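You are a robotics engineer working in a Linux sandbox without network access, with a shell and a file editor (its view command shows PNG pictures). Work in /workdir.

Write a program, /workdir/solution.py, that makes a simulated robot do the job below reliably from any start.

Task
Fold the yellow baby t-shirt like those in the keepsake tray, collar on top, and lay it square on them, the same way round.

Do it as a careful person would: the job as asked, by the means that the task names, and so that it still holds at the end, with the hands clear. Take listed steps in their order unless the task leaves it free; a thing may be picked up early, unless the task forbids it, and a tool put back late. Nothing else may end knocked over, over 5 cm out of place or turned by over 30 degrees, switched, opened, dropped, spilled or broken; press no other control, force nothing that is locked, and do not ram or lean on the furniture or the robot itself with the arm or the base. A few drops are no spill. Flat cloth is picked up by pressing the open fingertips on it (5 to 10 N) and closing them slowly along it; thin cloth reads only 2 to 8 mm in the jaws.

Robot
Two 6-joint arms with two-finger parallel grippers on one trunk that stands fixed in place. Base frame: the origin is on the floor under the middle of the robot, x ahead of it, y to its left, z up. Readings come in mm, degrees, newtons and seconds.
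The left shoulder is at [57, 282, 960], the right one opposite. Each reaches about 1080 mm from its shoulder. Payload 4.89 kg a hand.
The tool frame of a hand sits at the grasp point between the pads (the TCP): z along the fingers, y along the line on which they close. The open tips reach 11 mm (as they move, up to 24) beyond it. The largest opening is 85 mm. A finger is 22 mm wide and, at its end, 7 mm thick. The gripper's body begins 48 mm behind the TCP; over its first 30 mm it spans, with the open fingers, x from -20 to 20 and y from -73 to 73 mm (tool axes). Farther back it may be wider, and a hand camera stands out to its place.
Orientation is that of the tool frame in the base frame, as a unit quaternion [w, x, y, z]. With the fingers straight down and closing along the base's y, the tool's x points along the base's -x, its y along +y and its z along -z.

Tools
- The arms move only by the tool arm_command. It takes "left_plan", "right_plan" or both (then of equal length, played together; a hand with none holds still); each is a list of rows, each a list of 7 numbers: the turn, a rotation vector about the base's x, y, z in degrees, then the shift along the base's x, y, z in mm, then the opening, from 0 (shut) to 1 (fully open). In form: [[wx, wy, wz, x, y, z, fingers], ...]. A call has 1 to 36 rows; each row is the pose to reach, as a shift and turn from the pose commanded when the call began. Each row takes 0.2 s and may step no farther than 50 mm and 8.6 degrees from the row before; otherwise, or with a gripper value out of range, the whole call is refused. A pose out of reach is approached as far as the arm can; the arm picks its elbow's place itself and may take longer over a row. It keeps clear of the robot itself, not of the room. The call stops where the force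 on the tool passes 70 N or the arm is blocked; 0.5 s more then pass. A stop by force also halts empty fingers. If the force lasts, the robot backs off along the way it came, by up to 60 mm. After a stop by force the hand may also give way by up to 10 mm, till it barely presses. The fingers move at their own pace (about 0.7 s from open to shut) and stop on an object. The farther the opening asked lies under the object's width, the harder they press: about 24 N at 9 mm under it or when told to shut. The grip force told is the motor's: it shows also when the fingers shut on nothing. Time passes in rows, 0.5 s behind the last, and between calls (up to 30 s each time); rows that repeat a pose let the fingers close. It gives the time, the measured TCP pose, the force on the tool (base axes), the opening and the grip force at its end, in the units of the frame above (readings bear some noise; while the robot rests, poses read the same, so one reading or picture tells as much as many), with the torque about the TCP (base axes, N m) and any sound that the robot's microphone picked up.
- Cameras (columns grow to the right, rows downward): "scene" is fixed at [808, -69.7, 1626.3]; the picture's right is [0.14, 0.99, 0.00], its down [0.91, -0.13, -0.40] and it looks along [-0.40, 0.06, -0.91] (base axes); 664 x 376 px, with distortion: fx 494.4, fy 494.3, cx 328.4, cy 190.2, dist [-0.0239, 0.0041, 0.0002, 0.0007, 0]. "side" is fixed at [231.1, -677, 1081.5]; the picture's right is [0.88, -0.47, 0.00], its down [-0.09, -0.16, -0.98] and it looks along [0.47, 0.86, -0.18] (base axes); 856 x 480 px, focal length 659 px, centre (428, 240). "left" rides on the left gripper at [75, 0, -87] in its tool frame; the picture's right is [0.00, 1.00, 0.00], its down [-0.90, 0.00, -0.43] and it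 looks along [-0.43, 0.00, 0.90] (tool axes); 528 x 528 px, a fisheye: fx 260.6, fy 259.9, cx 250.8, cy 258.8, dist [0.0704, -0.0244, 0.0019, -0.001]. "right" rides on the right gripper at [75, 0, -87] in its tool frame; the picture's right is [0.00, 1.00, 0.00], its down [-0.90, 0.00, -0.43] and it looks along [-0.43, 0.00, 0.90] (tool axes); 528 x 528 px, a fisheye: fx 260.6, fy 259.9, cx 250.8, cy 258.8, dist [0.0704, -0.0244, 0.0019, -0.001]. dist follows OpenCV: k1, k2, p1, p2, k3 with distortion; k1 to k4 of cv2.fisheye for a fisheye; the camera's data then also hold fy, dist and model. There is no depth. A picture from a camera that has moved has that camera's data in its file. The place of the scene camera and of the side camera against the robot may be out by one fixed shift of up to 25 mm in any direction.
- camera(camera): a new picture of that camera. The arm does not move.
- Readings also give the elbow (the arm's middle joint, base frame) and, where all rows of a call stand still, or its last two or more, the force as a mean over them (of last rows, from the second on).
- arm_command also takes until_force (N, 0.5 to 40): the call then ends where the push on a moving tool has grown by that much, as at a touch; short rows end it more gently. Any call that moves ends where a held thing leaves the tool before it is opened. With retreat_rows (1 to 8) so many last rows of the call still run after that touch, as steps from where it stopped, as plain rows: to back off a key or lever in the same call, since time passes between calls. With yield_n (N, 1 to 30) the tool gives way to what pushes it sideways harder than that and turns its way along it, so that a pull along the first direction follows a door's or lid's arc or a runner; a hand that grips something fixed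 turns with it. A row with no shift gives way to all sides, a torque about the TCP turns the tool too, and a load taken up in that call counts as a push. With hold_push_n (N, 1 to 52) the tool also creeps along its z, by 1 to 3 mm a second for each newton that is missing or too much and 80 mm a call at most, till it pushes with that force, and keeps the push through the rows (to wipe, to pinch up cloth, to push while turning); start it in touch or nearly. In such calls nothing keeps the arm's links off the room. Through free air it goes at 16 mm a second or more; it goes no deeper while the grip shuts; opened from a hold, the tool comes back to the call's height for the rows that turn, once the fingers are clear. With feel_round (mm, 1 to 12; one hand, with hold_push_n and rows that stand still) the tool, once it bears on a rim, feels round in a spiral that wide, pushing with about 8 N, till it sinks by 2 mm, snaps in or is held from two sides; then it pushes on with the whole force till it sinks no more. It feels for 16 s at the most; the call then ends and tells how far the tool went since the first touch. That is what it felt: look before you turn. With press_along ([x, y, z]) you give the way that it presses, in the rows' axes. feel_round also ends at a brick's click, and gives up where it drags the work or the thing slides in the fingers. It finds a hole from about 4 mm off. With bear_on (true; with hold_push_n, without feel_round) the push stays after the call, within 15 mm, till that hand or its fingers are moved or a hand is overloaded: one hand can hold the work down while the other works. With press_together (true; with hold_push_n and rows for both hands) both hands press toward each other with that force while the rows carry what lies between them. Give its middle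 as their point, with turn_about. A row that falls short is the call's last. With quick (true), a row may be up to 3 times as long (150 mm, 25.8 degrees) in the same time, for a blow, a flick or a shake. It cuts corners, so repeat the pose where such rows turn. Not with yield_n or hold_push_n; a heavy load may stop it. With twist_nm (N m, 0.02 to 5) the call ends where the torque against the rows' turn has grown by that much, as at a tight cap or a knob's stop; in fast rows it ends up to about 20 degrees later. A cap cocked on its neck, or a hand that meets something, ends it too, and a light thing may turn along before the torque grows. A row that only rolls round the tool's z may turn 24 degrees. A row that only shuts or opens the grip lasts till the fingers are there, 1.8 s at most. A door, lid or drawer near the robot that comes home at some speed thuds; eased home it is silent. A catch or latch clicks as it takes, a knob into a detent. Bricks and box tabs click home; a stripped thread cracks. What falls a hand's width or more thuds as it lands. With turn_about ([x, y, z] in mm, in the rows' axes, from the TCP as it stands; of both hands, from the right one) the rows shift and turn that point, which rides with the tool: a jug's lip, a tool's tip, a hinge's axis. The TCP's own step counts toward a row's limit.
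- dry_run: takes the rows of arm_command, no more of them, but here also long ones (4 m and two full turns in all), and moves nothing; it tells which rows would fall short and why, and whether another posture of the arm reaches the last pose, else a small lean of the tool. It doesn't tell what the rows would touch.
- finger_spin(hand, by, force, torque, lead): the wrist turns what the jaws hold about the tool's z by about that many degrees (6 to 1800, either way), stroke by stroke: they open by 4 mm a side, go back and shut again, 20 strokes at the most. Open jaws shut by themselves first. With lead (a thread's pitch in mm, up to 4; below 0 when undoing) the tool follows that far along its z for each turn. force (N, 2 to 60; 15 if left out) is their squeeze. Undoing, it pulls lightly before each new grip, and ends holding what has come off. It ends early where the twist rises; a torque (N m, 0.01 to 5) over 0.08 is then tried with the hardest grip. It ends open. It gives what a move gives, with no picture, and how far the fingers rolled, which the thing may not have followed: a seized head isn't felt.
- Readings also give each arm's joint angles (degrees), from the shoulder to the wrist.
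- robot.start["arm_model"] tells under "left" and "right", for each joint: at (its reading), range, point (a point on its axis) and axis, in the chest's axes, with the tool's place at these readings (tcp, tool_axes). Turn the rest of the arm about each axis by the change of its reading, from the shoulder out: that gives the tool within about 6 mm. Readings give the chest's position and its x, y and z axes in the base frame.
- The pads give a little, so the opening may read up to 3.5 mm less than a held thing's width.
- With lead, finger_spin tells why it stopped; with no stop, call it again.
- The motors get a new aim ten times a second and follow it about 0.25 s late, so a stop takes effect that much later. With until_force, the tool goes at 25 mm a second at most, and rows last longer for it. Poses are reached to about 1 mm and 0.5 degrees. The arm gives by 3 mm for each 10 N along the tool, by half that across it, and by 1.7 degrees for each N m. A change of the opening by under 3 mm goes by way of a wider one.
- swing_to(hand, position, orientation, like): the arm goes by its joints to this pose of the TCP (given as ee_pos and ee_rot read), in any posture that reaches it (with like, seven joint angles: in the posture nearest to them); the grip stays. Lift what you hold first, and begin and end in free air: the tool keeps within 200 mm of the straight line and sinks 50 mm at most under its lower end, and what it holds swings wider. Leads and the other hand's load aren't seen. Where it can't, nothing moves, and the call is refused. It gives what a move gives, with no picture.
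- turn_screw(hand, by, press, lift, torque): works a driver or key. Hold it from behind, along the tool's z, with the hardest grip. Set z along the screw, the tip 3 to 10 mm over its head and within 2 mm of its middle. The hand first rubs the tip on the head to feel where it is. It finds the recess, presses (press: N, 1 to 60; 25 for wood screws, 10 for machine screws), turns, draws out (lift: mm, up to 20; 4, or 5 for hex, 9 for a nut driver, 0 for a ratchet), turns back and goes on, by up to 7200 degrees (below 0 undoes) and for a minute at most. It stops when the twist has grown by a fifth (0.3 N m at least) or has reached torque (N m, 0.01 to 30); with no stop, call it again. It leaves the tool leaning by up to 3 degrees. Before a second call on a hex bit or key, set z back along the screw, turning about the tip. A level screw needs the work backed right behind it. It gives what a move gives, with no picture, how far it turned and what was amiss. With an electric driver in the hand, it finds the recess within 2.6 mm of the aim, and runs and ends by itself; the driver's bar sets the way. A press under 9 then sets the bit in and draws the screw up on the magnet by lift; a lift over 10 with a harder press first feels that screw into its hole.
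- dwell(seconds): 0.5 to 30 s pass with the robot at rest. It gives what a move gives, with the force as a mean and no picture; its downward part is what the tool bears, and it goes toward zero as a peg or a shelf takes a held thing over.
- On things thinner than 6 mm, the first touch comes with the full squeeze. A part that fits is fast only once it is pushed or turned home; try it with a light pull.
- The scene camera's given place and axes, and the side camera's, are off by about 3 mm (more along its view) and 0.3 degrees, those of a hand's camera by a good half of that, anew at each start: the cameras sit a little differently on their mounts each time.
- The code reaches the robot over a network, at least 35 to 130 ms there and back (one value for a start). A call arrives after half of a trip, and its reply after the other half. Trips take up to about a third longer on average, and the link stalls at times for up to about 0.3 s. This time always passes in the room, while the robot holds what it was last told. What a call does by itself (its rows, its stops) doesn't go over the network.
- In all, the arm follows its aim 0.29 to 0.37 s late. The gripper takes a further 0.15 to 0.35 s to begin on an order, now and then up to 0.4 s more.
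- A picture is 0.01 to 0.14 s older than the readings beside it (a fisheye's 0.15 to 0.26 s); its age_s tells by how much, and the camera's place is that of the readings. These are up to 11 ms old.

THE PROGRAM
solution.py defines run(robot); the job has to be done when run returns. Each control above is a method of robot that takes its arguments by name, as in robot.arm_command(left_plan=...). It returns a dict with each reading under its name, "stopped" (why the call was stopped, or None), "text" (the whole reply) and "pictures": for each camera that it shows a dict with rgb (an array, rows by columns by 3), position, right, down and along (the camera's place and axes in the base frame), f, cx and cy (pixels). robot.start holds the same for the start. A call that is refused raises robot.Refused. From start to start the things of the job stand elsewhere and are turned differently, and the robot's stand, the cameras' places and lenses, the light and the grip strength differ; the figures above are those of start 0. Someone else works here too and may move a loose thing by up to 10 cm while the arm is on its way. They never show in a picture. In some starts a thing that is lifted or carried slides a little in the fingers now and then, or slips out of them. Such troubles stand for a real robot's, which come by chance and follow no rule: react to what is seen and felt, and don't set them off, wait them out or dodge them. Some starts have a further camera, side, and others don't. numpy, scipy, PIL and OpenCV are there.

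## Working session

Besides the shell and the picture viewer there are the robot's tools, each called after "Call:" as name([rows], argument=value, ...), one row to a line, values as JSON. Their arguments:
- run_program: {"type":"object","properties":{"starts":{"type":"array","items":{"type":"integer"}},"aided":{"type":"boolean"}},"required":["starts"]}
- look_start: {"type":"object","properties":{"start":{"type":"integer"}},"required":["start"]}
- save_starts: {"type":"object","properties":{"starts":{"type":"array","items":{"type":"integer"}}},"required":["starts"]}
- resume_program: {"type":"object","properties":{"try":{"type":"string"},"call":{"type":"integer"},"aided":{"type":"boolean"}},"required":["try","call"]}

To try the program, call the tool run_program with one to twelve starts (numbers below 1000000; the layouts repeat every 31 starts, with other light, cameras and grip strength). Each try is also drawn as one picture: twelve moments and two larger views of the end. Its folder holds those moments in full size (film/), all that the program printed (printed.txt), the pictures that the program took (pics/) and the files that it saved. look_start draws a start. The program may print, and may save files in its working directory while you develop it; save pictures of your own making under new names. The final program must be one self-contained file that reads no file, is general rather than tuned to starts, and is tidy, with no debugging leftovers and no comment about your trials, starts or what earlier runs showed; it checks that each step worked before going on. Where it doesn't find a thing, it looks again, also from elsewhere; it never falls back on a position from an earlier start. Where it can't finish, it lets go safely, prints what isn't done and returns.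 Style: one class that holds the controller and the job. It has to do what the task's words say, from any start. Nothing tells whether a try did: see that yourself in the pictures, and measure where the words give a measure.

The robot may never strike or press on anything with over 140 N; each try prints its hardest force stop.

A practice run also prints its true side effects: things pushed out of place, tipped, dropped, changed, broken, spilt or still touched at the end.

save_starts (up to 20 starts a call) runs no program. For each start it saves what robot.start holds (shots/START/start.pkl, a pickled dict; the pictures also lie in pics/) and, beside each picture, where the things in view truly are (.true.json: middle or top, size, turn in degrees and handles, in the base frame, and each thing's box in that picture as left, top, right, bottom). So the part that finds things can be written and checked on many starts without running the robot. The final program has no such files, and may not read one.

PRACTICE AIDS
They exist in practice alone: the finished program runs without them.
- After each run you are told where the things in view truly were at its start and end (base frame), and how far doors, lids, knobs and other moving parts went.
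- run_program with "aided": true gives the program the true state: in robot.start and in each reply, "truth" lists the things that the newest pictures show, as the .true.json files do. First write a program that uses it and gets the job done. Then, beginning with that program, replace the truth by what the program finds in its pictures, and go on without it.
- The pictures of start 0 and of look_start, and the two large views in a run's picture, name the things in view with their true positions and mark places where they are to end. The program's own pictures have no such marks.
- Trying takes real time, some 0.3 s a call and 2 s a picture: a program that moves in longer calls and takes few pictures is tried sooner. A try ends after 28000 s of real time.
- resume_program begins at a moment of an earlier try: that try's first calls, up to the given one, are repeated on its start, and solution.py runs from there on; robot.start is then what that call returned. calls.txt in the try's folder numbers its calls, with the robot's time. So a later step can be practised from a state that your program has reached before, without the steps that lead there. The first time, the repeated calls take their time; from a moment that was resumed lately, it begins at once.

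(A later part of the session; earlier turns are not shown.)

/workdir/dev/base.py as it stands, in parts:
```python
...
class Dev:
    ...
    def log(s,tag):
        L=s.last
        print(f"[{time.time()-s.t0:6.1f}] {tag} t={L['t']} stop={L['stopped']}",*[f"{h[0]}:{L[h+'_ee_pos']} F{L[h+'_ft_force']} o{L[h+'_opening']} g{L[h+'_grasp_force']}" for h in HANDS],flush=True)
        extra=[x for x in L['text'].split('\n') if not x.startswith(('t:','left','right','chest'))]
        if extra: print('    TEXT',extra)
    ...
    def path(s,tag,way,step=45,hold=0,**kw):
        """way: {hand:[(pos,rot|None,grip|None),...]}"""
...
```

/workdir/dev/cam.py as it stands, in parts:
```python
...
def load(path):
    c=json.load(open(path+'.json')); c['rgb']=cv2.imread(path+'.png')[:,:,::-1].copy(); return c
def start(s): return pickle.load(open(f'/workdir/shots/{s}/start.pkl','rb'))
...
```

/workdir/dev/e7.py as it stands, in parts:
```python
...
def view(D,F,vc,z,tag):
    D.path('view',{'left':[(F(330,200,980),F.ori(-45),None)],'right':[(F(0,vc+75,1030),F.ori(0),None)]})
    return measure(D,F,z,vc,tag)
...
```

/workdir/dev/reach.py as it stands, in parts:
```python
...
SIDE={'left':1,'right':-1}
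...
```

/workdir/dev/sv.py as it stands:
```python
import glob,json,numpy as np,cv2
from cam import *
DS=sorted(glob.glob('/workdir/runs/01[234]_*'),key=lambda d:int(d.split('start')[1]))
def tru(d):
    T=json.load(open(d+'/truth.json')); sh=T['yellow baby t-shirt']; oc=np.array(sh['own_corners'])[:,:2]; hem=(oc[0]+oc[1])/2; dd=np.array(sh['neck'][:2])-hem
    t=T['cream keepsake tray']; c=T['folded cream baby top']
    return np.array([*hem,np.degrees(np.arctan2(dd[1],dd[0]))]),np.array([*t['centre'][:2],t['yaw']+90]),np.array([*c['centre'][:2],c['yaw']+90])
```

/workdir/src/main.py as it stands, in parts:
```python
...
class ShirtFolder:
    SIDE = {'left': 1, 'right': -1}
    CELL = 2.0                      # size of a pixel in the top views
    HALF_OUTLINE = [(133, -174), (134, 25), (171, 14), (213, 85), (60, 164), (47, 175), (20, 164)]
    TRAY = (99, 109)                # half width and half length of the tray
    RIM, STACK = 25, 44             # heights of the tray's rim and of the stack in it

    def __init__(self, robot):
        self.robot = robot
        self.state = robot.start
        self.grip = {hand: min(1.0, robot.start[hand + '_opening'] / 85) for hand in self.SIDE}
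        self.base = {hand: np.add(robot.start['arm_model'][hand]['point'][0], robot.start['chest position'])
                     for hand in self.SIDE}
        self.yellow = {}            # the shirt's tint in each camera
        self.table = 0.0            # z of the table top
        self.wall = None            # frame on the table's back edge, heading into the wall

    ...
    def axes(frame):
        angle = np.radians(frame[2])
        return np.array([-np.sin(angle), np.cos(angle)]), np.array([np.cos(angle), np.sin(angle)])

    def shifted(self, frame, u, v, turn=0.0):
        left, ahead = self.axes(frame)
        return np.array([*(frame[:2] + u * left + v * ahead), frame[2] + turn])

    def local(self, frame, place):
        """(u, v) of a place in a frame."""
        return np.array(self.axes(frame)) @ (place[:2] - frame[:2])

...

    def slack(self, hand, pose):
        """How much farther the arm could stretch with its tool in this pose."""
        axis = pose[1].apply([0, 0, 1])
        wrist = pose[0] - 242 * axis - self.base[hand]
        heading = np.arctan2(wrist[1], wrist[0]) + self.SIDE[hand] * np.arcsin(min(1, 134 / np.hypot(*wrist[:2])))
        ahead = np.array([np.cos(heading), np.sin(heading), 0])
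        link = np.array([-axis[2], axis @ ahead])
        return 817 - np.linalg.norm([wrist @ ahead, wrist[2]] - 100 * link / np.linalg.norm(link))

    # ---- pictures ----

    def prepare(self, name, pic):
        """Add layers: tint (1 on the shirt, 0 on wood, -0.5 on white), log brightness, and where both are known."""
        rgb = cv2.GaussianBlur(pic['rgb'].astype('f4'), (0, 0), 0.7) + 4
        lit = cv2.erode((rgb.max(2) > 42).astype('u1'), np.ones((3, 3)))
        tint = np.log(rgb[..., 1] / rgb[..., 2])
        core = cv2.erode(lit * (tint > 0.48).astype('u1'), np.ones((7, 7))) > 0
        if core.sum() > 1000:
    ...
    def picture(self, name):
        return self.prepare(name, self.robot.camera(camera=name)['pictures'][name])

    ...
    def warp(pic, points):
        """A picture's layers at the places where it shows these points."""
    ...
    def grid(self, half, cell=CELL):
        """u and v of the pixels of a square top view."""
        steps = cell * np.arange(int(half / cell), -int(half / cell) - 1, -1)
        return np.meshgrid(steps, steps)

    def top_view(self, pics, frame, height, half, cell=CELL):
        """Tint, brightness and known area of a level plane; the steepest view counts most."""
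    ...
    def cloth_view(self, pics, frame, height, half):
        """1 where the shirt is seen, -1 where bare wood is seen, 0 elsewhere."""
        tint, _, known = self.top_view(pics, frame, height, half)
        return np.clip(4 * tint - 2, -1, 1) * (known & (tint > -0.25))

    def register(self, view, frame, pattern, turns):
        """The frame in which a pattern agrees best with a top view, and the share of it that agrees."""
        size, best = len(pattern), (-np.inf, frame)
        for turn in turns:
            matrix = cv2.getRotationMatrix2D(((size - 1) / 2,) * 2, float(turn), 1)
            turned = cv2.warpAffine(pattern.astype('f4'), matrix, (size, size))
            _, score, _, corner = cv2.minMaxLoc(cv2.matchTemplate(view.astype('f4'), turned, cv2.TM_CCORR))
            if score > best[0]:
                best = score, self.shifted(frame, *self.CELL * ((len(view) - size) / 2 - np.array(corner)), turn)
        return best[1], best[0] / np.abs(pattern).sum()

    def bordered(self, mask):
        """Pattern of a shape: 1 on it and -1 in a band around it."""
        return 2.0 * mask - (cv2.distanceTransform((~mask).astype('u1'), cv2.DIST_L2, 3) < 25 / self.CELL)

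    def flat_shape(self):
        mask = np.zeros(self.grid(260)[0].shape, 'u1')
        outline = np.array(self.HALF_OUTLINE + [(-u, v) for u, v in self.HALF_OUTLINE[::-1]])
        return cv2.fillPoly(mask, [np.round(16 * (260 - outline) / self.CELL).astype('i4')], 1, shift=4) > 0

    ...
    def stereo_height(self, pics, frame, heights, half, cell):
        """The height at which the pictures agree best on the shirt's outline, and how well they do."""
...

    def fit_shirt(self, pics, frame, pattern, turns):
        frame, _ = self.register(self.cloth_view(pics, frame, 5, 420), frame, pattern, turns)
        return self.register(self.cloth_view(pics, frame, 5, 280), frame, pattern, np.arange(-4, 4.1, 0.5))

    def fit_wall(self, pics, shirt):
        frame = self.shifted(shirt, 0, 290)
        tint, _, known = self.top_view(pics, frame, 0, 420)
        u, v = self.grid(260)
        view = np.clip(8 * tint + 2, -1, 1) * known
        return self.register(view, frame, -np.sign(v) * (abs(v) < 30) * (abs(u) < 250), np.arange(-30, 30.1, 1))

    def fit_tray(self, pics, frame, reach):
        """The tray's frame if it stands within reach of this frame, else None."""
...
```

```bash
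cd /workdir; python3 - <<'E'
s=open('src/main.py').read()
a=s.index("    def slack(self"); b=s.index("    # ---- pictures ----")
s=s[:a]+'''    def room(self, hand, pose):
        """For a tool pose: how much farther the arm could stretch, and its wrist's distance from the wall."""
        axis = pose[1].apply([0, 0, 1])
        wrist = pose[0] - 242 * axis - self.base[hand]
        heading = np.arctan2(wrist[1], wrist[0]) + self.SIDE[hand] * np.arcsin(min(1, 134 / np.hypot(*wrist[:2])))
        ahead = np.array([np.cos(heading), np.sin(heading), 0])
        aside = np.cross([0, 0, 1], ahead)
        link = np.cross(axis, aside)
        wrist = wrist - 100 * link / np.linalg.norm(link)
        housing = self.base[hand] + wrist + 182 * self.SIDE[hand] * aside
        clearance = np.inf if self.wall is None else -self.local(self.wall, housing)[1] - 25
        return 817 - np.hypot(wrist @ ahead, wrist[2]), clearance

    def in_reach(self, hand, poses):
        return all(self.room(hand, pose)[0] > 22 for pose in poses)

    # ---- motion ----

    def where(self, hand):
        w, x, y, z = self.state[hand + '_ee_rot']
        return np.array(self.state[hand + '_ee_pos'], float), Rotation.from_quat([x, y, z, w])

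    def command(self, rows, **options):
        self.state = self.robot.arm_command(**{hand + '_plan': plan for hand, plan in rows.items()}, **options)
        self.grip.update({hand: plan[-1][6] for hand, plan in rows.items()})

    def follow(self, ways, grip, step=45, **options):
        """Take the hands together through their poses. Tells whether they arrived."""
        tracks = {hand: [self.where(hand)] for hand in ways}
        for goals in zip(*ways.values()):
            legs = [(track, place - track[-1][0], (rot * track[-1][1].inv()).as_rotvec(degrees=True))
                    for track, (place, rot) in zip(tracks.values(), goals)]
            count = 1 + int(max(max(np.linalg.norm(shift) / step, np.linalg.norm(turn) / 7.5) for _, shift, turn in legs))
            for track, shift, turn in legs:
                place, rot = track[-1]
                track += [(place + part * shift, Rotation.from_rotvec(part * turn, degrees=True) * rot)
                          for part in np.arange(1, count + 1) / count]
        for first in range(1, max(map(len, tracks.values())), 36):
            rows = {}
            for hand, track in tracks.items():
                origin, facing = self.where(hand)
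                rows[hand] = [[*(rot * facing.inv()).as_rotvec(degrees=True).tolist(), *(place - origin).tolist(), grip]
                              for place, rot in track[first:first + 36]]
            self.command(rows, **options)
            if self.state['stopped']:
                return False
        return all(np.linalg.norm(self.where(hand)[0] - track[-1][0]) < 15 for hand, track in tracks.items())

    def move(self, ways, grip, step=45):
        if not self.follow(ways, grip, step):
            raise RuntimeError('a hand did not get where it was sent: %s' % (self.state['stopped'] or 'out of reach'))

    def fingers(self, hands, openings, **options):
        self.command({hand: [[0, 0, 0, 0, 0, 0, opening] for opening in openings] for hand in hands}, **options)

    def holds(self, hand):
        return self.state[hand + '_opening'] > 1.2

    def touch(self, hands, force):
        """Let the open fingertips creep down until they press on the cloth."""
        for _ in range(4):
            self.fingers(hands, [self.grip[hands[0]]] * 5, hold_push_n=force)
            if all(self.state[hand + '_ft_force'][2] > force / 2 for hand in hands):
                return
        raise RuntimeError('the fingertips found nothing to press on')

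    def pinch(self, hands, force):
        """Close the pressing fingertips along the cloth. Tells whether all caught it."""
        opening = self.grip[hands[0]]
        self.fingers(hands, [opening, opening, 0.66 * opening, 0.33 * opening, 0, 0], hold_push_n=force)
        return all(map(self.holds, hands))

    def view_pose(self, hand, frame):
        """A pose from which the hand's camera looks down on a frame, drawn back as far as the arm needs."""
        home = self.local(frame, self.base[hand])
        du, dv = home / np.linalg.norm(home)
        poses = [self.pose(frame, back * du, back * dv - 20, 290, 0, back * du / 5, back * dv / 5 - 10)
                 for back in range(0, 250, 10)]
        return next((pose for pose in poses if self.in_reach(hand, [pose])), poses[-1])

    def look(self, left, right):
        """Pictures from above these two frames."""
        self.move({'left': [self.view_pose('left', left)], 'right': [self.view_pose('right', right)]}, 1.0)
        return [self.picture(hand) for hand in self.SIDE]

'''+s[b:]
s=s.replace('''            _, score, _, corner = cv2.minMaxLoc(cv2.matchTemplate(view.astype('f4'), turned, cv2.TM_CCORR))
''','''            scores = cv2.matchTemplate(view.astype('f4'), turned, cv2.TM_CCORR)
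            _, score, _, corner = cv2.minMaxLoc(cv2.GaussianBlur(scores, (0, 0), 0.8))
''')
s+='''
    def cloth_shape(self, pics, frame, height):
        """The largest patch of shirt around a frame, as a mask with its holes filled."""
        mask = cv2.morphologyEx((self.cloth_view(pics, frame, height, 260) > 0).astype('u1'), cv2.MORPH_OPEN, np.ones((3, 3)))
        contours = cv2.findContours(mask, cv2.RETR_EXTERNAL, cv2.CHAIN_APPROX_NONE)[0]
        if not contours:
            raise RuntimeError('the shirt is not in view')
        return cv2.drawContours(0 * mask, [max(contours, key=cv2.contourArea)], 0, 1, -1) > 0

    def edges(self, mask):
        """v, left edge and right edge of each row of a shape, from the collar's end on."""
        u, v = self.grid(260)
        rows = mask.any(1)
        return v[rows, 0], np.where(mask, u, -999).max(1)[rows] + 1, np.where(mask, u, 999).min(1)[rows] - 1

    def fit_box(self, pics, frame, height):
        """Frame, width and length of the folded shirt."""
        for _ in range(2):
            v, left, right = self.edges(self.cloth_shape(pics, frame, height))
            body = slice(len(v) // 6, len(v) - len(v) // 12)
            slope, offset = np.polyfit(v[body], (left + right)[body] / 2, 1)
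            middle = (v[0] + v[-1]) / 2
            frame = self.shifted(frame, offset + slope * middle, middle, np.degrees(np.arctan(slope)))
        return frame, left.max() - right.min(), v[0] - v[-1] + self.CELL

    def has_moved(self, frame, shape, height):
        """Whether the hands, close above the shirt, see it elsewhere than it was measured."""
        pics = [self.picture(hand) for hand in self.SIDE]
        now, _ = self.register(self.cloth_view(pics, frame, height, 380), frame, self.bordered(shape), range(-15, 16, 5))
        return np.linalg.norm(now[:2] - frame[:2]) > 12 or abs(now[2] - frame[2]) > 6

    def find_shirt(self):
        """Find the flat shirt and, roughly, the height of the table."""
        pics = [self.prepare(name, pic) for name, pic in self.robot.start['pictures'].items() if name != 'side']
        ahead = np.array([650.0, 0, 0])
        for spots in ((250, -250), (550, 100), (-100, -550), None):
            self.table = 0.0
            height, agreement = self.stereo_height(pics, ahead, np.arange(500, 950, 10), 720, 10)
            cloth = self.top_view(pics, ahead, height, 720, 10)[0] > 0.5
            if agreement > 0.4 and cloth.sum() > 300:
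                self.table = height - 3.0
                rough = self.shifted(ahead, *(np.median(axis[cloth]) for axis in self.grid(720, 10)))
                pics = self.look(rough, self.shifted(rough, -380, 0))
                self.table += self.stereo_height(pics, rough, np.arange(-24, 31, 2), 320, 4)[0] - 3
                shirt, agreement = self.fit_shirt(pics, rough, self.bordered(self.flat_shape()), range(-180, 180, 6))
                if agreement > 0.7:
                    return shirt
            if spots:
                level = max(self.where(hand)[0][2] for hand in self.SIDE) - self.table
                self.move({hand: [self.pose(ahead, u, -120, level, lean_v=-10)] for hand, u in zip(self.SIDE, spots)}, 1.0)
                pics = [self.picture(name) for name in ('left', 'right', 'scene')]
        raise RuntimeError('no shirt was found lying flat')

    def find_tray(self, shirt, guess):
        """Look at shirt and tray, if need be from several places. Gives the pictures and the tray's frame."""
        for u, v in ((0, 0), (40, -80), (-120, 0), (100, 80)):
            spot = self.shifted(guess, u, v)
            room = max(0, 260 - self.local(spot, shirt)[0])
            pics = self.look(self.shifted(shirt, room, 0), spot)
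            tray, agreement = self.fit_tray(pics, spot, 200)
            if agreement > 0.3:
                return pics, tray
        raise RuntimeError('the tray was not found')

    # ---- the job ----

    def along_wall(self, frame, distance):
        return frame + [*(distance * self.axes(self.wall)[0]), 0]

    def grasp_poses(self, hand, frame, way):
        """Poses of a hand that holds the strip's middle, for (v, height, lean) along a way."""
        side = self.SIDE[hand]
        return [self.pose(frame, 50 * side, v, height, -90 * side, 6 + 7 * side, lean) for v, height, lean in way]

    def laying_poses(self, hand, tray):
        return self.grasp_poses(hand, tray, [(v, self.STACK + height, lean) for v, height, lean in self.LAYING])

    def working_place(self, tray):
        """The nearest place along the wall where both hands reach over the tray."""
        for distance in range(0, 400, 10):
            place = self.along_wall(tray, distance)
            if self.in_reach('left', self.laying_poses('left', self.shifted(place, -10, 0))):
                return place
        raise RuntimeError('the tray cannot be brought within reach of both hands')

    def side_poses(self, hand, shirt, side, width, way):
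        """Poses of a hand on a side's fold line, for (outward, height, lean share, drag) along a way."""
        v, tilt = (130, 0) if hand == 'left' else (-145, 30)
        for lean in range(0, 31, 2):
            poses = [self.pose(self.along_wall(shirt, drag), side * (width + out), v, height - share * tilt / 10,
                               0, side * share * tilt, -lean) for out, height, share, drag in way]
            if all(self.room(hand, pose)[1] > 10 for pose in poses) and self.in_reach(hand, poses):
                break
        return poses

    def fold_side(self, shirt, shape, side, widths, drag):
        """Lift a side by its fold line so that it hangs, and lay the shirt down on it."""
        back = max(0, 120 - 0.6 * drag)
        approach = [(0, 170, 0, 0), (0, 75, 0, 0), (0, 36, 0, 0)]
        turning = [(-10, 50, 0, 0), (-0.45 * back, 115, 0, 0), (-back, 160, 0.3, 0), (20 - back, 140, 0.7, 0),
                   (65 - back, 85, 1, 0), (100 - back, 50, 1, 0), (-5, 35, 1, drag)]
        leaving = [(20, 90, 1, drag), (10, 170, 0, drag)]
        poses = {hand: self.side_poses(hand, shirt, side, widths[hand], approach + turning + leaving) for hand in self.SIDE}
        self.move({hand: way[:2] for hand, way in poses.items()}, 0.35)
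        if self.has_moved(shirt, shape, 5):
            self.move({hand: way[:1] for hand, way in poses.items()}, 0.35)
            return False
        self.move({hand: way[2:3] for hand, way in poses.items()}, 0.35)
        self.touch(list(self.SIDE), 7)
        self.table = self.where('right')[0][2] - 26.3
        poses = {hand: self.side_poses(hand, shirt, side, widths[hand], approach + turning + leaving) for hand in self.SIDE}
        if not self.pinch(list(self.SIDE), 7):
            raise RuntimeError('pinch missed')
        self.move({hand: way[3:-2] for hand, way in poses.items()}, 0.0, 22)
        if not all(map(self.holds, self.SIDE)):
            raise RuntimeError('slipped')
        self.fingers(self.SIDE, [0.25] * 3)
        self.move({hand: way[-2:] for hand, way in poses.items()}, 0.25)
        return True

    def push_tray(self, tray, goal):
        """Slide the tray sideways with the right hand's open fingertips against its outer wall."""
        side = -np.sign(self.local(tray, goal)[0])
        wall = self.TRAY[0] + 15

        def pose(frame, gap, height):
            return self.pose(frame, side * (wall + gap), 0, height, 90, 30)

        clear = self.view_pose('left', self.along_wall(max(tray, goal, key=lambda f: self.local(self.wall, f)[0]), 470))
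        self.move({'left': [clear], 'right': [pose(tray, 10, 200)]}, 1.0)
        self.move({'right': [pose(tray, 20, 75)]}, 1.0)
        if self.follow({'right': [pose(tray, 20, 22)]}, 1.0, until_force=8):
            self.follow({'right': [pose(tray, 0, 22), pose(goal, 0, 22)]}, 1.0, until_force=20)
        place, rot = self.where('right')
        aside = place + [*(side * 12 * self.axes(tray)[0]), 0]
        self.move({'right': [(aside, rot), (aside + [0, 0, 180], rot)]}, 1.0)

    def fold_onto_stack(self, strip, shape, tray):
        def poses(frame, way):
            return {hand: self.grasp_poses(hand, frame, way) for hand in self.SIDE}

        self.move({hand: self.grasp_poses(hand, self.shifted(strip, 60 * side, 0), [(0, 190, 0)])
                   + self.grasp_poses(hand, strip, [(0, 90, 0)]) for hand, side in self.SIDE.items()}, 0.65)
        if self.has_moved(strip, shape, 12):
            print('moved?')
        self.move(poses(strip, [(0, 42, 0)]), 0.65)
        self.touch(list(self.SIDE), 9)
        if not self.pinch(list(self.SIDE), 9):
            raise RuntimeError('pinch missed')
        self.move(poses(strip, [(0, 200, -10), (0, 260, -30)]), 0.0, 30)
        self.move({hand: self.laying_poses(hand, tray)[:1] for hand in self.SIDE}, 0.0, 30)
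        self.over_tray(tray)
        self.move({hand: self.laying_poses(hand, tray)[1:] for hand in self.SIDE}, 0.0, 20)
        if not all(map(self.holds, self.SIDE)):
            raise RuntimeError('slipped')
        self.fingers(self.SIDE, [0.25] * 3)
        v, height, lean = self.LAYING[-1]
        self.move({hand: self.grasp_poses(hand, tray, [(v - 40, self.STACK + height + 57, lean)])
                   + self.grasp_poses(hand, self.shifted(tray, 60 * side, 0), [(v - 40, 240, -15)])
                   for hand, side in self.SIDE.items()}, 0.25)

    def over_tray(self, tray):
        pics = [self.picture(hand) for hand in self.SIDE]
        now, agreement = self.fit_tray(pics, tray, 110)

    def job(self):
        shirt = self.find_shirt()
        pics, tray = self.find_tray(shirt, self.shifted(shirt, -380, 0))
        flat = self.flat_shape()
        shirt, _ = self.fit_shirt(pics, shirt, self.bordered(flat), [0])
        self.wall, _ = self.fit_wall(pics, shirt)
        drag = max(0, 240 - self.local(self.wall, shirt)[0] + self.local(self.wall, self.working_place(tray))[0])
        while not self.in_reach('left', [self.pose(self.along_wall(shirt, drag), -95, 130, 90, lean_v=-12)]):
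            drag += 10
        if not self.fold_side(shirt, flat, 1, {'left': 63, 'right': 83}, drag):
            raise RuntimeError('moved')
        shirt = self.along_wall(shirt, drag)
        pics, tray = self.find_tray(shirt, tray)
        shirt, _ = self.fit_shirt(pics, shirt, self.bordered(flat) * (self.grid(260)[0] < 30), range(-20, 21, 4))
        if not self.fold_side(shirt, self.cloth_shape(pics, shirt, 8), -1, {'left': 63, 'right': 83}, 0):
            raise RuntimeError('moved')
        pics, home = self.find_tray(shirt, tray)
        strip, width, length = self.fit_box(pics[:1], shirt, 12)
        tray = home
        goal = self.working_place(home)
        if np.linalg.norm(goal[:2] - home[:2]) > 5:
            self.push_tray(home, goal)
            pics, tray = self.find_tray(strip, goal)
            strip, width, length = self.fit_box(pics[:1], strip, 12)
        self.fold_onto_stack(strip, self.cloth_shape(pics[:1], strip, 12), tray)
        pics, tray = self.find_tray(strip, tray)
        self.fit_box(pics[1:], tray, self.STACK + 20)
        if np.linalg.norm(tray[:2] - home[:2]) > 12:
            self.push_tray(tray, home)
            pics, tray = self.find_tray(strip, home)
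        self.fit_box(pics[1:], tray, self.STACK + 20)

    def run(self):
        try:
            self.job()
        except (RuntimeError, self.robot.Refused) as trouble:
            print('Not done:', trouble)


def run(robot):
    ShirtFolder(robot).run()
'''
s=s.replace('''heights of the tray's rim and of the stack in it
''','''heights of the tray's rim and of the stack in it
    LAYING = [(85, 215, -30), (85, 191, -30), (10, 106, -30), (-50, 51, -32), (-75, 34, -35)]
''')
open('src/main.py','w').write(s)
E
cat > src/trailer.py <<'E'


# ======== dev instrumentation ========
import time as _t, json as _j, inspect as _i
_T0 = _t.time(); _F = open('log.txt', 'w')
def _log(*a): print('[%4.0f]' % (_t.time() - _T0), *a, file=_F, flush=True)
def _r(x):
    if isinstance(x, (tuple, list)): return [_r(y) for y in x if not isinstance(y, (dict, list))]
    if isinstance(x, np.ndarray): return x.round(1).tolist() if x.size < 9 else 'arr'
    if isinstance(x, (float, np.floating)): return round(float(x), 2)
    return x if isinstance(x, (int, str, bool, type(None), np.bool_, np.integer)) else '.'
class _Robot:
    def __init__(s, r): s.r = r; s.start = r.start; s.Refused = r.Refused; s.n = 0; s.np = 0
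    def __getattr__(s, name):
        def call(**kw):
            who = '<'.join(f.function for f in _i.stack()[1:6] if f.function not in ('command', 'follow', 'move', 'run', 'w', 'picture', '<listcomp>'))
            try: L = getattr(s.r, name)(**kw)
            except s.Refused as e: _log('REFUSED', who, e); raise
            s.n += 1
            if name == 'camera': s.np += 1; _log('#%d' % s.n, 'pic', s.np, kw['camera'], who); return L
            _log('#%d' % s.n, who, 't=%.0f' % L['t'], 'STOP ' + L['stopped'] if L['stopped'] else '', *['%s:%s F%s o%s g%s' % (h[0], np.round(L[h + '_ee_pos']).astype(int).tolist(), L[h + '_ft_force'], L[h + '_opening'], L[h + '_grasp_force']) for h in ('left', 'right') if h + '_plan' in kw])
            extra = [x for x in L['text'].split('\n') if x and not x.startswith(('t:', 'left', 'right', 'chest'))]
            if extra: _log('    TEXT', extra)
            return L
        return call
def _wrap(name):
    f = getattr(ShirtFolder, name, None)
    if f is None: return
    def w(self, *a, **k):
        out = f(self, *a, **k)
        _log('  =', name, _r(a), '->', _r(out), 'table %.1f' % self.table)
        if name == 'fit_box':
            v, l, r = self.edges(self.cloth_shape(a[0], out[0], a[2])); ix = np.linspace(len(v) * .12, len(v) * .96, 6).astype(int)
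            _log('    rel', _r(self.local(a[1], out[0])), _r(out[0][2] - a[1][2]), 'edges', ' '.join('%d:%d/%d' % (v[i], l[i], r[i]) for i in ix))
            print('box', _r(self.local(a[1], out[0])), _r(out[0][2] - a[1][2]), _r(out[1:]), [int(l[i] - r[i]) for i in ix]) if a[2] > 40 else None
        if name in ('fit_box', 'fit_shirt'):
            self._k = getattr(self, '_k', 0) + 1
            fr = a[1] if name == 'fit_box' else out[0]; h = a[2] if name == 'fit_box' else 5
            p = a[0][0]; (u, v), (lf, ah) = self.grid(230, 1), self.axes(fr)
            pts = np.dstack([fr[:2] + u[..., None] * lf + v[..., None] * ah, np.full(u.shape, self.table + h)])
            im = self.warp(dict(p, layers=np.ascontiguousarray(p['rgb'])), pts)[:, :, ::-1].copy()
            for q in range(30, 460, 50): im[q, ::6] = im[::6, q] = (255, 0, 0) if q == 230 else (255, 255, 255)
            cv2.imwrite('top%d.png' % self._k, im)
        return out
    setattr(ShirtFolder, name, w)
for _n in 'stereo_height fit_shirt fit_wall fit_tray fit_box has_moved working_place fold_side push_tray'.split(): _wrap(_n)
def run(robot):
    import traceback
    try: ShirtFolder(_Robot(robot)).run()
    except Exception: print(traceback.format_exc()[-900:])
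E
cat > build.sh <<'E'
cd /workdir; cat src/main.py src/trailer.py > solution.py; python3 -m py_compile solution.py && echo built
E
bash build.sh; cd dev; cat > t2.py <<'E'
import sys; sys.path.insert(0,'/workdir/src')
from sv import *
from main import ShirtFolder
class R: start=start(0)
import reach
for d in DS:
    F,T,C=tru(d); S=ShirtFolder(R); n=int(d.split('start')[1]); F=S.shifted(F,0,175); S.table=740
    P=[S.prepare(k[2:],load(f'{d}/{k}')) for k in('b_left','b_right')]
    S.wall,_=S.fit_wall(P,F); W=S.working_place(T)
    drag = max(0, 240 - S.local(S.wall, F)[0] + S.local(S.wall, W)[0]); d0=drag
    while not S.in_reach('left', [S.pose(S.along_wall(F, drag), -95, 130, 90, lean_v=-12)]): drag += 10
    out=[]
    for side,dr,G in((1,drag,F),(-1,0,S.along_wall(F,drag))):
        back=max(0,120-.6*dr); way=[(0,170,0,0),(0,36,0,0),(-back,160,.3,0),(-5,35,1,dr),(20,90,1,dr),(10,170,0,dr)]
        for h,w in(('left',63),('right',83)):
            ps=S.side_poses(h,G,side,w,way); out.append((round(np.degrees(np.arccos(-ps[0][1].apply([0,0,1])[2]))),round(min(S.room(h,p)[0] for p in ps))))
    print(n,'shift',round(np.linalg.norm(W[:2]-T[:2])),'drag',round(d0),round(drag),out,'lay',[np.round(np.min([S.room(h,p) for p in S.laying_poses(h,W)],0)).tolist() for h in S.SIDE],'push',round(S.room('right',S.pose(T,-134,0,75,90,30))[0]),round(S.room('right',S.pose(T,-124,0,200,90,30))[0]))
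E
python3 t2.py
```

```text
built
0 shift 120 drag 0 0 [(12, 153), (0, 297), (12, 135), (0, 237)] lay [[40.0, 163.0], [113.0, 490.0]] push 76 69/workdir/dev/t2.py:16: RuntimeWarning: invalid value encountered in arccos
  ps=S.side_poses(h,G,side,w,way); out.append((round(np.degrees(np.arccos(-ps[0][1].apply([0,0,1])[2]))),round(min(S.room(h,p)[0] for p in ps))))
Traceback (most recent call last):
  File "/workdir/dev/t2.py", line 16, in <module>
    ps=S.side_poses(h,G,side,w,way); out.append((round(np.degrees(np.arccos(-ps[0][1].apply([0,0,1])[2]))),round(min(S.room(h,p)[0] for p in ps))))
                                                 ~~~~~^^^^^^^^^^^^^^^^^^^^^^^^^^^^^^^^^^^^^^^^^^^^^^^^^^^^
ValueError: cannot convert float NaN to integer
```

```bash
cd /workdir/dev; sed -i 's/np.arccos(-ps\[0\]\[1\].apply(\[0,0,1\])\[2\])/np.arccos(min(1,-ps[0][1].apply([0,0,1])[2]))/' t2.py; python3 t2.py
```

```text
0 shift 120 drag 0 0 [(12, 153), (0, 297), (12, 135), (0, 237)] lay [[40.0, 163.0], [113.0, 490.0]] push 76 69
1 shift 160 drag 15 15 [(14, 100), (0, 280), (14, 88), (0, 237)] lay [[36.0, 77.0], [62.0, 420.0]] push -6 -15
2 shift 60 drag 0 0 [(0, 148), (0, 216), (0, 132), (0, 263)] lay [[36.0, 125.0], [44.0, 448.0]] push 35 25
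3 shift 160 drag 45 45 [(6, 78), (0, 286), (6, 80), (0, 293)] lay [[40.0, 68.0], [66.0, 420.0]] push -4 -14
4 shift 100 drag 0 0 [(14, 150), (0, 277), (16, 132), (0, 151)] lay [[40.0, 138.0], [128.0, 510.0]] push 91 78
5 shift 50 drag 0 0 [(0, 195), (0, 332), (0, 178), (0, 293)] lay [[37.0, 156.0], [106.0, 488.0]] push 107 98
6 shift 40 drag 0 0 [(0, 128), (0, 203), (0, 112), (0, 227)] lay [[34.0, 166.0], [38.0, 499.0]] push 35 24
7 shift 90 drag 0 0 [(0, 135), (0, 343), (0, 117), (0, 272)] lay [[36.0, 146.0], [134.0, 522.0]] push 101 89
8 shift 240 drag 115 155 [(24, 26), (0, 365), (10, 25), (0, 500)] lay [[35.0, 218.0], [510.0, 515.0]] push 451 431
9 shift 190 drag 64 64 [(2, 88), (0, 320), (4, 95), (0, 223)] lay [[37.0, 122.0], [84.0, 457.0]] push 0 -6
10 shift 60 drag 0 0 [(4, 184), (0, 236), (4, 168), (0, 304)] lay [[40.0, 162.0], [122.0, 514.0]] push 114 104
11 shift 150 drag 34 34 [(0, 79), (0, 289), (0, 74), (0, 230)] lay [[38.0, 150.0], [55.0, 465.0]] push 1 -6
43 shift 110 drag 2 2 [(14, 111), (0, 282), (14, 94), (0, 215)] lay [[40.0, 119.0], [76.0, 446.0]] push 42 34
44 shift 100 drag 0 0 [(14, 152), (0, 284), (16, 136), (0, 172)] lay [[39.0, 147.0], [98.0, 474.0]] push 72 64
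45 shift 100 drag 0 0 [(0, 121), (0, 281), (0, 104), (0, 231)] lay [[35.0, 152.0], [66.0, 482.0]] push 36 27
46 shift 120 drag 3 3 [(8, 99), (0, 283), (8, 84), (0, 289)] lay [[41.0, 78.0], [58.0, 412.0]] push 15 6
47 shift 70 drag 0 0 [(8, 201), (0, 292), (10, 186), (0, 256)] lay [[38.0, 86.0], [51.0, 414.0]] push 36 27
48 shift 240 drag 131 131 [(12, 22), (0, 421), (4, 27), (0, 548)] lay [[40.0, 200.0], [479.0, 459.0]] push 434 415
49 shift 50 drag 0 0 [(2, 198), (0, 325), (4, 182), (0, 257)] lay [[34.0, 141.0], [104.0, 484.0]] push 102 91
50 shift 230 drag 74 74 [(12, 23), (0, 380), (8, 26), (0, 544)] lay [[39.0, 206.0], [502.0, 493.0]] push 455 433
51 shift 200 drag 35 35 [(2, 83), (0, 325), (2, 78), (0, 255)] lay [[38.0, 131.0], [126.0, 503.0]] push 26 16
52 shift 90 drag 0 0 [(4, 100), (0, 305), (4, 83), (0, 286)] lay [[36.0, 153.0], [107.0, 486.0]] push 85 77
53 shift 110 drag 17 17 [(0, 92), (0, 335), (0, 81), (0, 262)] lay [[40.0, 188.0], [151.0, 542.0]] push 114 105
54 shift 120 drag 9 9 [(16, 107), (0, 272), (18, 95), (0, 189)] lay [[39.0, 124.0], [86.0, 457.0]] push 45 37
86 shift 120 drag 0 0 [(0, 161), (0, 295), (0, 144), (0, 320)] lay [[39.0, 120.0], [63.0, 419.0]] push 32 25
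87 shift 70 drag 0 0 [(0, 135), (0, 213), (0, 119), (0, 236)] lay [[36.0, 191.0], [44.0, 499.0]] push 34 26
88 shift 110 drag 0 0 [(6, 159), (0, 316), (8, 143), (0, 223)] lay [[34.0, 87.0], [69.0, 437.0]] push 28 18
89 shift 110 drag 0 0 [(4, 134), (0, 268), (4, 118), (0, 304)] lay [[37.0, 183.0], [132.0, 529.0]] push 97 89
90 shift 110 drag 0 0 [(4, 117), (0, 314), (4, 100), (0, 261)] lay [[34.0, 115.0], [80.0, 455.0]] push 42 33
91 shift 130 drag 0 0 [(12, 129), (0, 288), (14, 114), (0, 219)] lay [[41.0, 118.0], [88.0, 458.0]] push 40 31
92 shift 80 drag 0 0 [(0, 106), (0, 229), (0, 90), (0, 273)] lay [[40.0, 188.0], [106.0, 534.0]] push 86 75
```

```bash
cd /workdir; python3 - <<'E'
s=open('src/main.py').read()
a=s.index("        def pose(frame, gap, height):"); b=s.index("        if self.follow({'right': [pose(tray, 20, 22)]}")
s=s[:a]+'''        def pose(frame, gap, height):
            return self.pose(frame, side * (wall + gap), offset, height, 90, 30)

        for offset in (0, -8, -16, -24):
            if self.in_reach('right', [pose(tray, 20, 75)]):
                break
        clear = self.view_pose('left', self.along_wall(max(tray, goal, key=lambda f: self.local(self.wall, f)[0]), 470))
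        self.move({'left': [clear], 'right': [pose(tray, 20 * side, 190)]}, 1.0)
        self.move({'right': [pose(tray, 20, 75)]}, 1.0)
        self.fit_tray([self.picture('right')], tray, 110)
'''+s[b:]
s=s.replace("(aside + [0, 0, 180], rot)]}, 1.0)","(aside + [0, 0, 60], rot), pose(goal, 20 * side, 190)]}, 1.0)")
open('src/main.py','w').write(s)
E
bash build.sh
```

```text
built
```

Call:
run_program(starts=[100,101,102,103,104,105,106,107,108,109,110,111])

```text
start 100: the program ran to its end; ended at 126 s after 65 calls; force stops 0; side effects: none; picture: runs/015_start100/film.png
truly, at the start (base frame, mm): yellow baby t-shirt middle [618.0, 17.0, 742.0], its own corners (two of the hem, then the upper outer ends) [[395.0, -24.0, 742.0], [591.0, -208.0, 744.0], [830.0, -62.0, 743.0], [525.0, 224.0, 743.0]], the middle of its top edge [728.0, 134.0, 742.0], 100% lying open; folded cream baby top middle [860.0, -268.0, 774.0], turned -55.0 degrees; folded blue baby top middle [869.0, -270.0, 754.0], turned -56.0 degrees; cream keepsake tray middle [861.0, -264.0, 752.0], turned -56.0 degrees
truly, at the end (base frame, mm): yellow baby t-shirt middle [852.0, -275.0, 799.0], its own corners (two of the hem, then the upper outer ends) [[882.0, -187.0, 795.0], [936.0, -283.0, 794.0], [864.0, -246.0, 794.0], [881.0, -280.0, 796.0]], the middle of its top edge [928.0, -227.0, 786.0], 27% lying open; folded cream baby top middle [860.0, -271.0, 774.0], turned -55.0 degrees; folded blue baby top middle [869.0, -273.0, 754.0], turned -56.0 degrees; cream keepsake tray middle [861.0, -266.0, 752.0], turned -55.0 degrees; green twine spool middle [1184.0, -244.0, 765.0], turned 135.0 degrees
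box [-1.4, -3.0] 1.12 [162.0, 174.0] [144, 160, 154, 142, 140, 118]
box [-1.3, -3.0] 1.29 [162.0, 174.0] [144, 160, 154, 142, 140, 118]

start 101: the program ran to its end; ended at 101 s after 52 calls; force stops 0; side effects: keep tray was pushed out of place; keep tee is still touched; picture: runs/015_start101/film.png
truly, at the start (base frame, mm): yellow baby t-shirt middle [531.0, -350.0, 742.0], its own corners (two of the hem, then the upper outer ends) [[348.0, -216.0, 742.0], [350.0, -486.0, 744.0], [620.0, -558.0, 743.0], [617.0, -140.0, 743.0]], the middle of its top edge [692.0, -349.0, 742.0], 100% lying open; folded cream baby top middle [416.0, -719.0, 774.0], turned -86.0 degrees; folded blue baby top middle [423.0, -716.0, 754.0], turned -88.0 degrees; cream keepsake tray middle [419.0, -716.0, 752.0], turned -87.0 degrees
truly, at the end (base frame, mm): yellow baby t-shirt middle [468.0, -471.0, 835.0], its own corners (two of the hem, then the upper outer ends) [[481.0, -408.0, 786.0], [508.0, -540.0, 770.0], [469.0, -443.0, 819.0], [468.0, -492.0, 792.0]], the middle of its top edge [514.0, -468.0, 759.0], 17% lying open; folded cream baby top middle [415.0, -480.0, 774.0], turned -86.0 degrees; folded blue baby top middle [423.0, -477.0, 754.0], turned -87.0 degrees; cream keepsake tray middle [419.0, -477.0, 752.0], turned -87.0 degrees
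Not done: a hand did not get where it was sent: out of reach

start 102: the program ran to its end; ended at 132 s after 66 calls; force stops 0; side effects: none; picture: runs/015_start102/film.png
truly, at the start (base frame, mm): yellow baby t-shirt middle [694.0, -42.0, 742.0], its own corners (two of the hem, then the upper outer ends) [[475.0, -99.0, 742.0], [685.0, -268.0, 744.0], [912.0, -105.0, 743.0], [587.0, 158.0, 743.0]], the middle of its top edge [796.0, 83.0, 742.0], 100% lying open; folded cream baby top middle [960.0, -298.0, 774.0], turned -43.0 degrees; folded blue baby top middle [964.0, -292.0, 754.0], turned -44.0 degrees; cream keepsake tray middle [961.0, -294.0, 752.0], turned -43.0 degrees
truly, at the end (base frame, mm): yellow baby t-shirt middle [951.0, -300.0, 800.0], its own corners (two of the hem, then the upper outer ends) [[945.0, -189.0, 813.0], [1032.0, -314.0, 796.0], [959.0, -275.0, 794.0], [993.0, -323.0, 794.0]], the middle of its top edge [1016.0, -238.0, 786.0], 28% lying open; folded cream baby top middle [961.0, -297.0, 774.0], turned -42.0 degrees; folded blue baby top middle [965.0, -290.0, 754.0], turned -44.0 degrees; cream keepsake tray middle [961.0, -292.0, 752.0], turned -43.0 degrees; green twine spool middle [1255.0, -315.0, 765.0], turned 135.0 degrees
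box [5.3, -4.0] 4.72 [182.0, 172.0] [158, 158, 172, 148, 142, 102]
box [4.2, -4.0] 4.2 [180.0, 172.0] [158, 158, 170, 148, 142, 110]

start 103: the program ran to its end; ended at 121 s after 65 calls; force stops 0; side effects: none; picture: runs/015_start103/film.png
truly, at the start (base frame, mm): yellow baby t-shirt middle [592.0, 102.0, 742.0], its own corners (two of the hem, then the upper outer ends) [[366.0, 113.0, 742.0], [515.0, -111.0, 744.0], [781.0, -24.0, 743.0], [549.0, 324.0, 743.0]], the middle of its top edge [726.0, 191.0, 742.0], 100% lying open; folded cream baby top middle [837.0, -239.0, 774.0], turned -43.0 degrees; folded blue baby top middle [841.0, -233.0, 754.0], turned -44.0 degrees; cream keepsake tray middle [838.0, -235.0, 752.0], turned -44.0 degrees
truly, at the end (base frame, mm): yellow baby t-shirt middle [835.0, -243.0, 801.0], its own corners (two of the hem, then the upper outer ends) [[837.0, -168.0, 791.0], [925.0, -240.0, 790.0], [840.0, -206.0, 805.0], [885.0, -265.0, 797.0]], the middle of its top edge [890.0, -179.0, 786.0], 27% lying open; folded cream baby top middle [841.0, -241.0, 774.0], turned -43.0 degrees; folded blue baby top middle [844.0, -235.0, 754.0], turned -44.0 degrees; cream keepsake tray middle [841.0, -237.0, 752.0], turned -43.0 degrees; green twine spool middle [1149.0, -209.0, 765.0], turned 135.0 degrees
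box [-0.8, -0.0] -1.6 [172.0, 166.0] [134, 170, 156, 144, 140, 130]
box [-2.3, 0.0] -1.59 [174.0, 166.0] [134, 170, 156, 144, 140, 128]

start 104: the program ran to its end; ended at 145 s after 65 calls; force stops 0; side effects: none; picture: runs/015_start104/film.png
truly, at the start (base frame, mm): yellow baby t-shirt middle [696.0, 11.0, 742.0], its own corners (two of the hem, then the upper outer ends) [[471.0, -19.0, 742.0], [658.0, -212.0, 744.0], [904.0, -78.0, 743.0], [613.0, 222.0, 743.0]], the middle of its top edge [811.0, 123.0, 742.0], 100% lying open; folded cream baby top middle [950.0, -242.0, 774.0], turned -37.0 degrees; folded blue baby top middle [950.0, -233.0, 754.0], turned -39.0 degrees; cream keepsake tray middle [950.0, -237.0, 752.0], turned -38.0 degrees
truly, at the end (base frame, mm): yellow baby t-shirt middle [943.0, -244.0, 798.0], its own corners (two of the hem, then the upper outer ends) [[950.0, -153.0, 790.0], [1048.0, -267.0, 800.0], [928.0, -194.0, 801.0], [995.0, -240.0, 790.0]], the middle of its top edge [989.0, -162.0, 786.0], 30% lying open; folded cream baby top middle [953.0, -244.0, 774.0], turned -38.0 degrees; folded blue baby top middle [954.0, -235.0, 754.0], turned -39.0 degrees; cream keepsake tray middle [953.0, -239.0, 752.0], turned -38.0 degrees; green twine spool middle [1255.0, -244.0, 765.0], turned 135.0 degrees
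box [-1.5, -3.0] -0.23 [184.0, 170.0] [144, 178, 180, 164, 140, 124]
box [-2.1, -4.0] -0.31 [186.0, 170.0] [146, 180, 180, 162, 140, 116]

start 105: the program ran to its end; ended at 117 s after 66 calls; force stops 0; side effects: none; picture: runs/015_start105/film.png
truly, at the start (base frame, mm): yellow baby t-shirt middle [680.0, 39.0, 742.0], its own corners (two of the hem, then the upper outer ends) [[456.0, 5.0, 742.0], [647.0, -185.0, 744.0], [890.0, -45.0, 743.0], [593.0, 249.0, 743.0]], the middle of its top edge [793.0, 154.0, 742.0], 100% lying open; folded cream baby top middle [907.0, -231.0, 774.0], turned -40.0 degrees; folded blue baby top middle [909.0, -222.0, 754.0], turned -41.0 degrees; cream keepsake tray middle [907.0, -226.0, 752.0], turned -40.0 degrees
truly, at the end (base frame, mm): yellow baby t-shirt middle [901.0, -228.0, 800.0], its own corners (two of the hem, then the upper outer ends) [[914.0, -138.0, 789.0], [972.0, -204.0, 790.0], [898.0, -196.0, 794.0], [946.0, -245.0, 797.0]], the middle of its top edge [957.0, -158.0, 786.0], 27% lying open; folded cream baby top middle [908.0, -229.0, 774.0], turned -39.0 degrees; folded blue baby top middle [910.0, -220.0, 754.0], turned -40.0 degrees; cream keepsake tray middle [909.0, -224.0, 752.0], turned -40.0 degrees; green twine spool middle [1184.0, -244.0, 765.0], turned 135.0 degrees
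box [4.0, 4.0] 3.73 [154.0, 176.0] [140, 152, 150, 144, 130, 120]
box [3.4, 4.0] 3.99 [154.0, 176.0] [136, 152, 152, 144, 130, 122]

start 106: the program ran to its end; ended at 133 s after 66 calls; force stops 0; side effects: none; picture: runs/015_start106/film.png
truly, at the start (base frame, mm): yellow baby t-shirt middle [652.0, 58.0, 742.0], its own corners (two of the hem, then the upper outer ends) [[442.0, -24.0, 742.0], [670.0, -167.0, 744.0], [876.0, 21.0, 743.0], [522.0, 243.0, 743.0]], the middle of its top edge [738.0, 194.0, 742.0], 100% lying open; folded cream baby top middle [880.0, -249.0, 774.0], turned -38.0 degrees; folded blue baby top middle [880.0, -240.0, 754.0], turned -39.0 degrees; cream keepsake tray middle [880.0, -244.0, 752.0], turned -38.0 degrees
truly, at the end (base frame, mm): yellow baby t-shirt middle [877.0, -251.0, 800.0], its own corners (two of the hem, then the upper outer ends) [[892.0, -164.0, 789.0], [958.0, -238.0, 794.0], [877.0, -227.0, 797.0], [919.0, -274.0, 794.0]], the middle of its top edge [924.0, -180.0, 789.0], 26% lying open; folded cream baby top middle [882.0, -250.0, 774.0], turned -38.0 degrees; folded blue baby top middle [883.0, -241.0, 754.0], turned -40.0 degrees; cream keepsake tray middle [882.0, -245.0, 752.0], turned -39.0 degrees; green twine spool middle [1184.0, -244.0, 765.0], turned 135.0 degrees
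box [-1.3, 3.0] -2.52 [158.0, 176.0] [130, 160, 146, 136, 132, 128]
box [-0.3, 5.0] -1.89 [160.0, 178.0] [126, 158, 148, 136, 132, 128]

start 107: the program ran to its end; ended at 120 s after 65 calls; force stops 0; side effects: none; picture: runs/015_start107/film.png
truly, at the start (base frame, mm): yellow baby t-shirt middle [655.0, 70.0, 742.0], its own corners (two of the hem, then the upper outer ends) [[431.0, 36.0, 742.0], [622.0, -154.0, 744.0], [865.0, -16.0, 743.0], [569.0, 279.0, 743.0]], the middle of its top edge [769.0, 184.0, 742.0], 100% lying open; folded cream baby top middle [911.0, -219.0, 774.0], turned -43.0 degrees; folded blue baby top middle [915.0, -212.0, 754.0], turned -44.0 degrees; cream keepsake tray middle [912.0, -214.0, 752.0], turned -43.0 degrees
truly, at the end (base frame, mm): yellow baby t-shirt middle [911.0, -221.0, 800.0], its own corners (two of the hem, then the upper outer ends) [[937.0, -122.0, 793.0], [994.0, -223.0, 799.0], [912.0, -194.0, 804.0], [948.0, -248.0, 801.0]], the middle of its top edge [965.0, -156.0, 786.0], 27% lying open; folded cream baby top middle [913.0, -222.0, 774.0], turned -43.0 degrees; folded blue baby top middle [917.0, -216.0, 754.0], turned -44.0 degrees; cream keepsake tray middle [914.0, -218.0, 752.0], turned -44.0 degrees; green twine spool middle [1220.0, -209.0, 765.0], turned 135.0 degrees
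box [-4.4, 5.0] -3.57 [162.0, 174.0] [134, 158, 148, 132, 134, 118]
box [-3.3, 5.0] -3.53 [160.0, 174.0] [134, 158, 148, 134, 134, 116]

start 108: the program ran to its end; ended at 128 s after 65 calls; force stops 0; side effects: none; picture: runs/015_start108/film.png
truly, at the start (base frame, mm): yellow baby t-shirt middle [661.0, 21.0, 742.0], its own corners (two of the hem, then the upper outer ends) [[435.0, 27.0, 742.0], [590.0, -193.0, 744.0], [853.0, -100.0, 743.0], [613.0, 243.0, 743.0]], the middle of its top edge [793.0, 114.0, 742.0], 100% lying open; folded cream baby top middle [933.0, -214.0, 774.0], turned -46.0 degrees; folded blue baby top middle [937.0, -211.0, 754.0], turned -47.0 degrees; cream keepsake tray middle [934.0, -209.0, 752.0], turned -47.0 degrees
truly, at the end (base frame, mm): yellow baby t-shirt middle [923.0, -218.0, 801.0], its own corners (two of the hem, then the upper outer ends) [[929.0, -105.0, 788.0], [991.0, -221.0, 795.0], [921.0, -180.0, 802.0], [957.0, -244.0, 811.0]], the middle of its top edge [985.0, -162.0, 786.0], 27% lying open; folded cream baby top middle [932.0, -215.0, 774.0], turned -46.0 degrees; folded blue baby top middle [936.0, -212.0, 754.0], turned -47.0 degrees; cream keepsake tray middle [933.0, -211.0, 752.0], turned -47.0 degrees; green twine spool middle [1184.0, -244.0, 765.0], turned 135.0 degrees
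box [4.2, -4.0] 4.31 [168.0, 174.0] [148, 162, 158, 142, 132, 90]
box [3.7, -4.0] 3.96 [168.0, 172.0] [148, 162, 156, 144, 134, 92]

start 109: the program ran to its end; ended at 128 s after 66 calls; force stops 0; side effects: none; picture: runs/015_start109/film.png
truly, at the start (base frame, mm): yellow baby t-shirt middle [601.0, 107.0, 742.0], its own corners (two of the hem, then the upper outer ends) [[379.0, 63.0, 742.0], [578.0, -118.0, 744.0], [815.0, 31.0, 743.0], [506.0, 312.0, 743.0]], the middle of its top edge [710.0, 226.0, 742.0], 100% lying open
truly, at the end (base frame, mm): yellow baby t-shirt middle [896.0, -179.0, 801.0], its own corners (two of the hem, then the upper outer ends) [[934.0, -101.0, 789.0], [960.0, -172.0, 795.0], [893.0, -144.0, 800.0], [941.0, -211.0, 809.0]], the middle of its top edge [952.0, -114.0, 786.0], 25% lying open; folded cream baby top middle [903.0, -177.0, 774.0], turned -42.0 degrees; folded blue baby top middle [907.0, -171.0, 754.0], turned -44.0 degrees; cream keepsake tray middle [904.0, -173.0, 752.0], turned -43.0 degrees; green twine spool middle [1149.0, -209.0, 765.0], turned 135.0 degrees
box [1.1, 1.0] 0.57 [146.0, 176.0] [122, 138, 144, 136, 134, 120]
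box [0.6, 2.0] 0.68 [146.0, 174.0] [122, 138, 144, 136, 134, 128]

start 110: the program ran to its end; ended at 118 s after 54 calls; force stops 0; side effects: keep tray was pushed out of place; keep tee is still touched; picture: runs/015_start110/film.png
truly, at the start (base frame, mm): yellow baby t-shirt middle [479.0, -345.0, 742.0], its own corners (two of the hem, then the upper outer ends) [[290.0, -220.0, 742.0], [304.0, -489.0, 744.0], [578.0, -549.0, 743.0], [555.0, -131.0, 743.0]], the middle of its top edge [639.0, -336.0, 742.0], 100% lying open; folded cream baby top middle [453.0, -698.0, 774.0], turned -80.0 degrees; folded blue baby top middle [459.0, -690.0, 754.0], turned -81.0 degrees; cream keepsake tray middle [456.0, -694.0, 752.0], turned -80.0 degrees
truly, at the end (base frame, mm): yellow baby t-shirt middle [484.0, -449.0, 820.0], its own corners (two of the hem, then the upper outer ends) [[521.0, -389.0, 790.0], [532.0, -500.0, 787.0], [488.0, -441.0, 792.0], [486.0, -439.0, 810.0]], the middle of its top edge [551.0, -439.0, 760.0], 20% lying open; folded cream baby top middle [452.0, -459.0, 774.0], turned -80.0 degrees; folded blue baby top middle [458.0, -452.0, 754.0], turned -81.0 degrees; cream keepsake tray middle [455.0, -455.0, 752.0], turned -81.0 degrees
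Not done: a hand did not get where it was sent: out of reach

start 111: the program ran to its end; ended at 117 s after 65 calls; force stops 0; side effects: none; picture: runs/015_start111/film.png
truly, at the start (base frame, mm): yellow baby t-shirt middle [588.0, 78.0, 742.0], its own corners (two of the hem, then the upper outer ends) [[370.0, 19.0, 742.0], [582.0, -148.0, 744.0], [807.0, 18.0, 743.0], [478.0, 277.0, 743.0]], the middle of its top edge [688.0, 205.0, 742.0], 100% lying open; folded cream baby top middle [846.0, -222.0, 774.0], turned -44.0 degrees; folded blue baby top middle [850.0, -217.0, 754.0], turned -45.0 degrees; cream keepsake tray middle [847.0, -218.0, 752.0], turned -44.0 degrees
truly, at the end (base frame, mm): yellow baby t-shirt middle [843.0, -226.0, 800.0], its own corners (two of the hem, then the upper outer ends) [[887.0, -136.0, 790.0], [924.0, -231.0, 793.0], [848.0, -201.0, 801.0], [876.0, -249.0, 801.0]], the middle of its top edge [901.0, -161.0, 787.0], 27% lying open; folded cream baby top middle [846.0, -224.0, 774.0], turned -44.0 degrees; folded blue baby top middle [850.0, -219.0, 754.0], turned -45.0 degrees; cream keepsake tray middle [847.0, -219.0, 752.0], turned -45.0 degrees; green twine spool middle [1149.0, -209.0, 765.0], turned 135.0 degrees
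box [-4.4, 4.0] -3.27 [156.0, 176.0] [124, 156, 150, 140, 134, 132]
box [-3.3, 2.0] -3.39 [156.0, 176.0] [124, 156, 150, 140, 134, 132]
```

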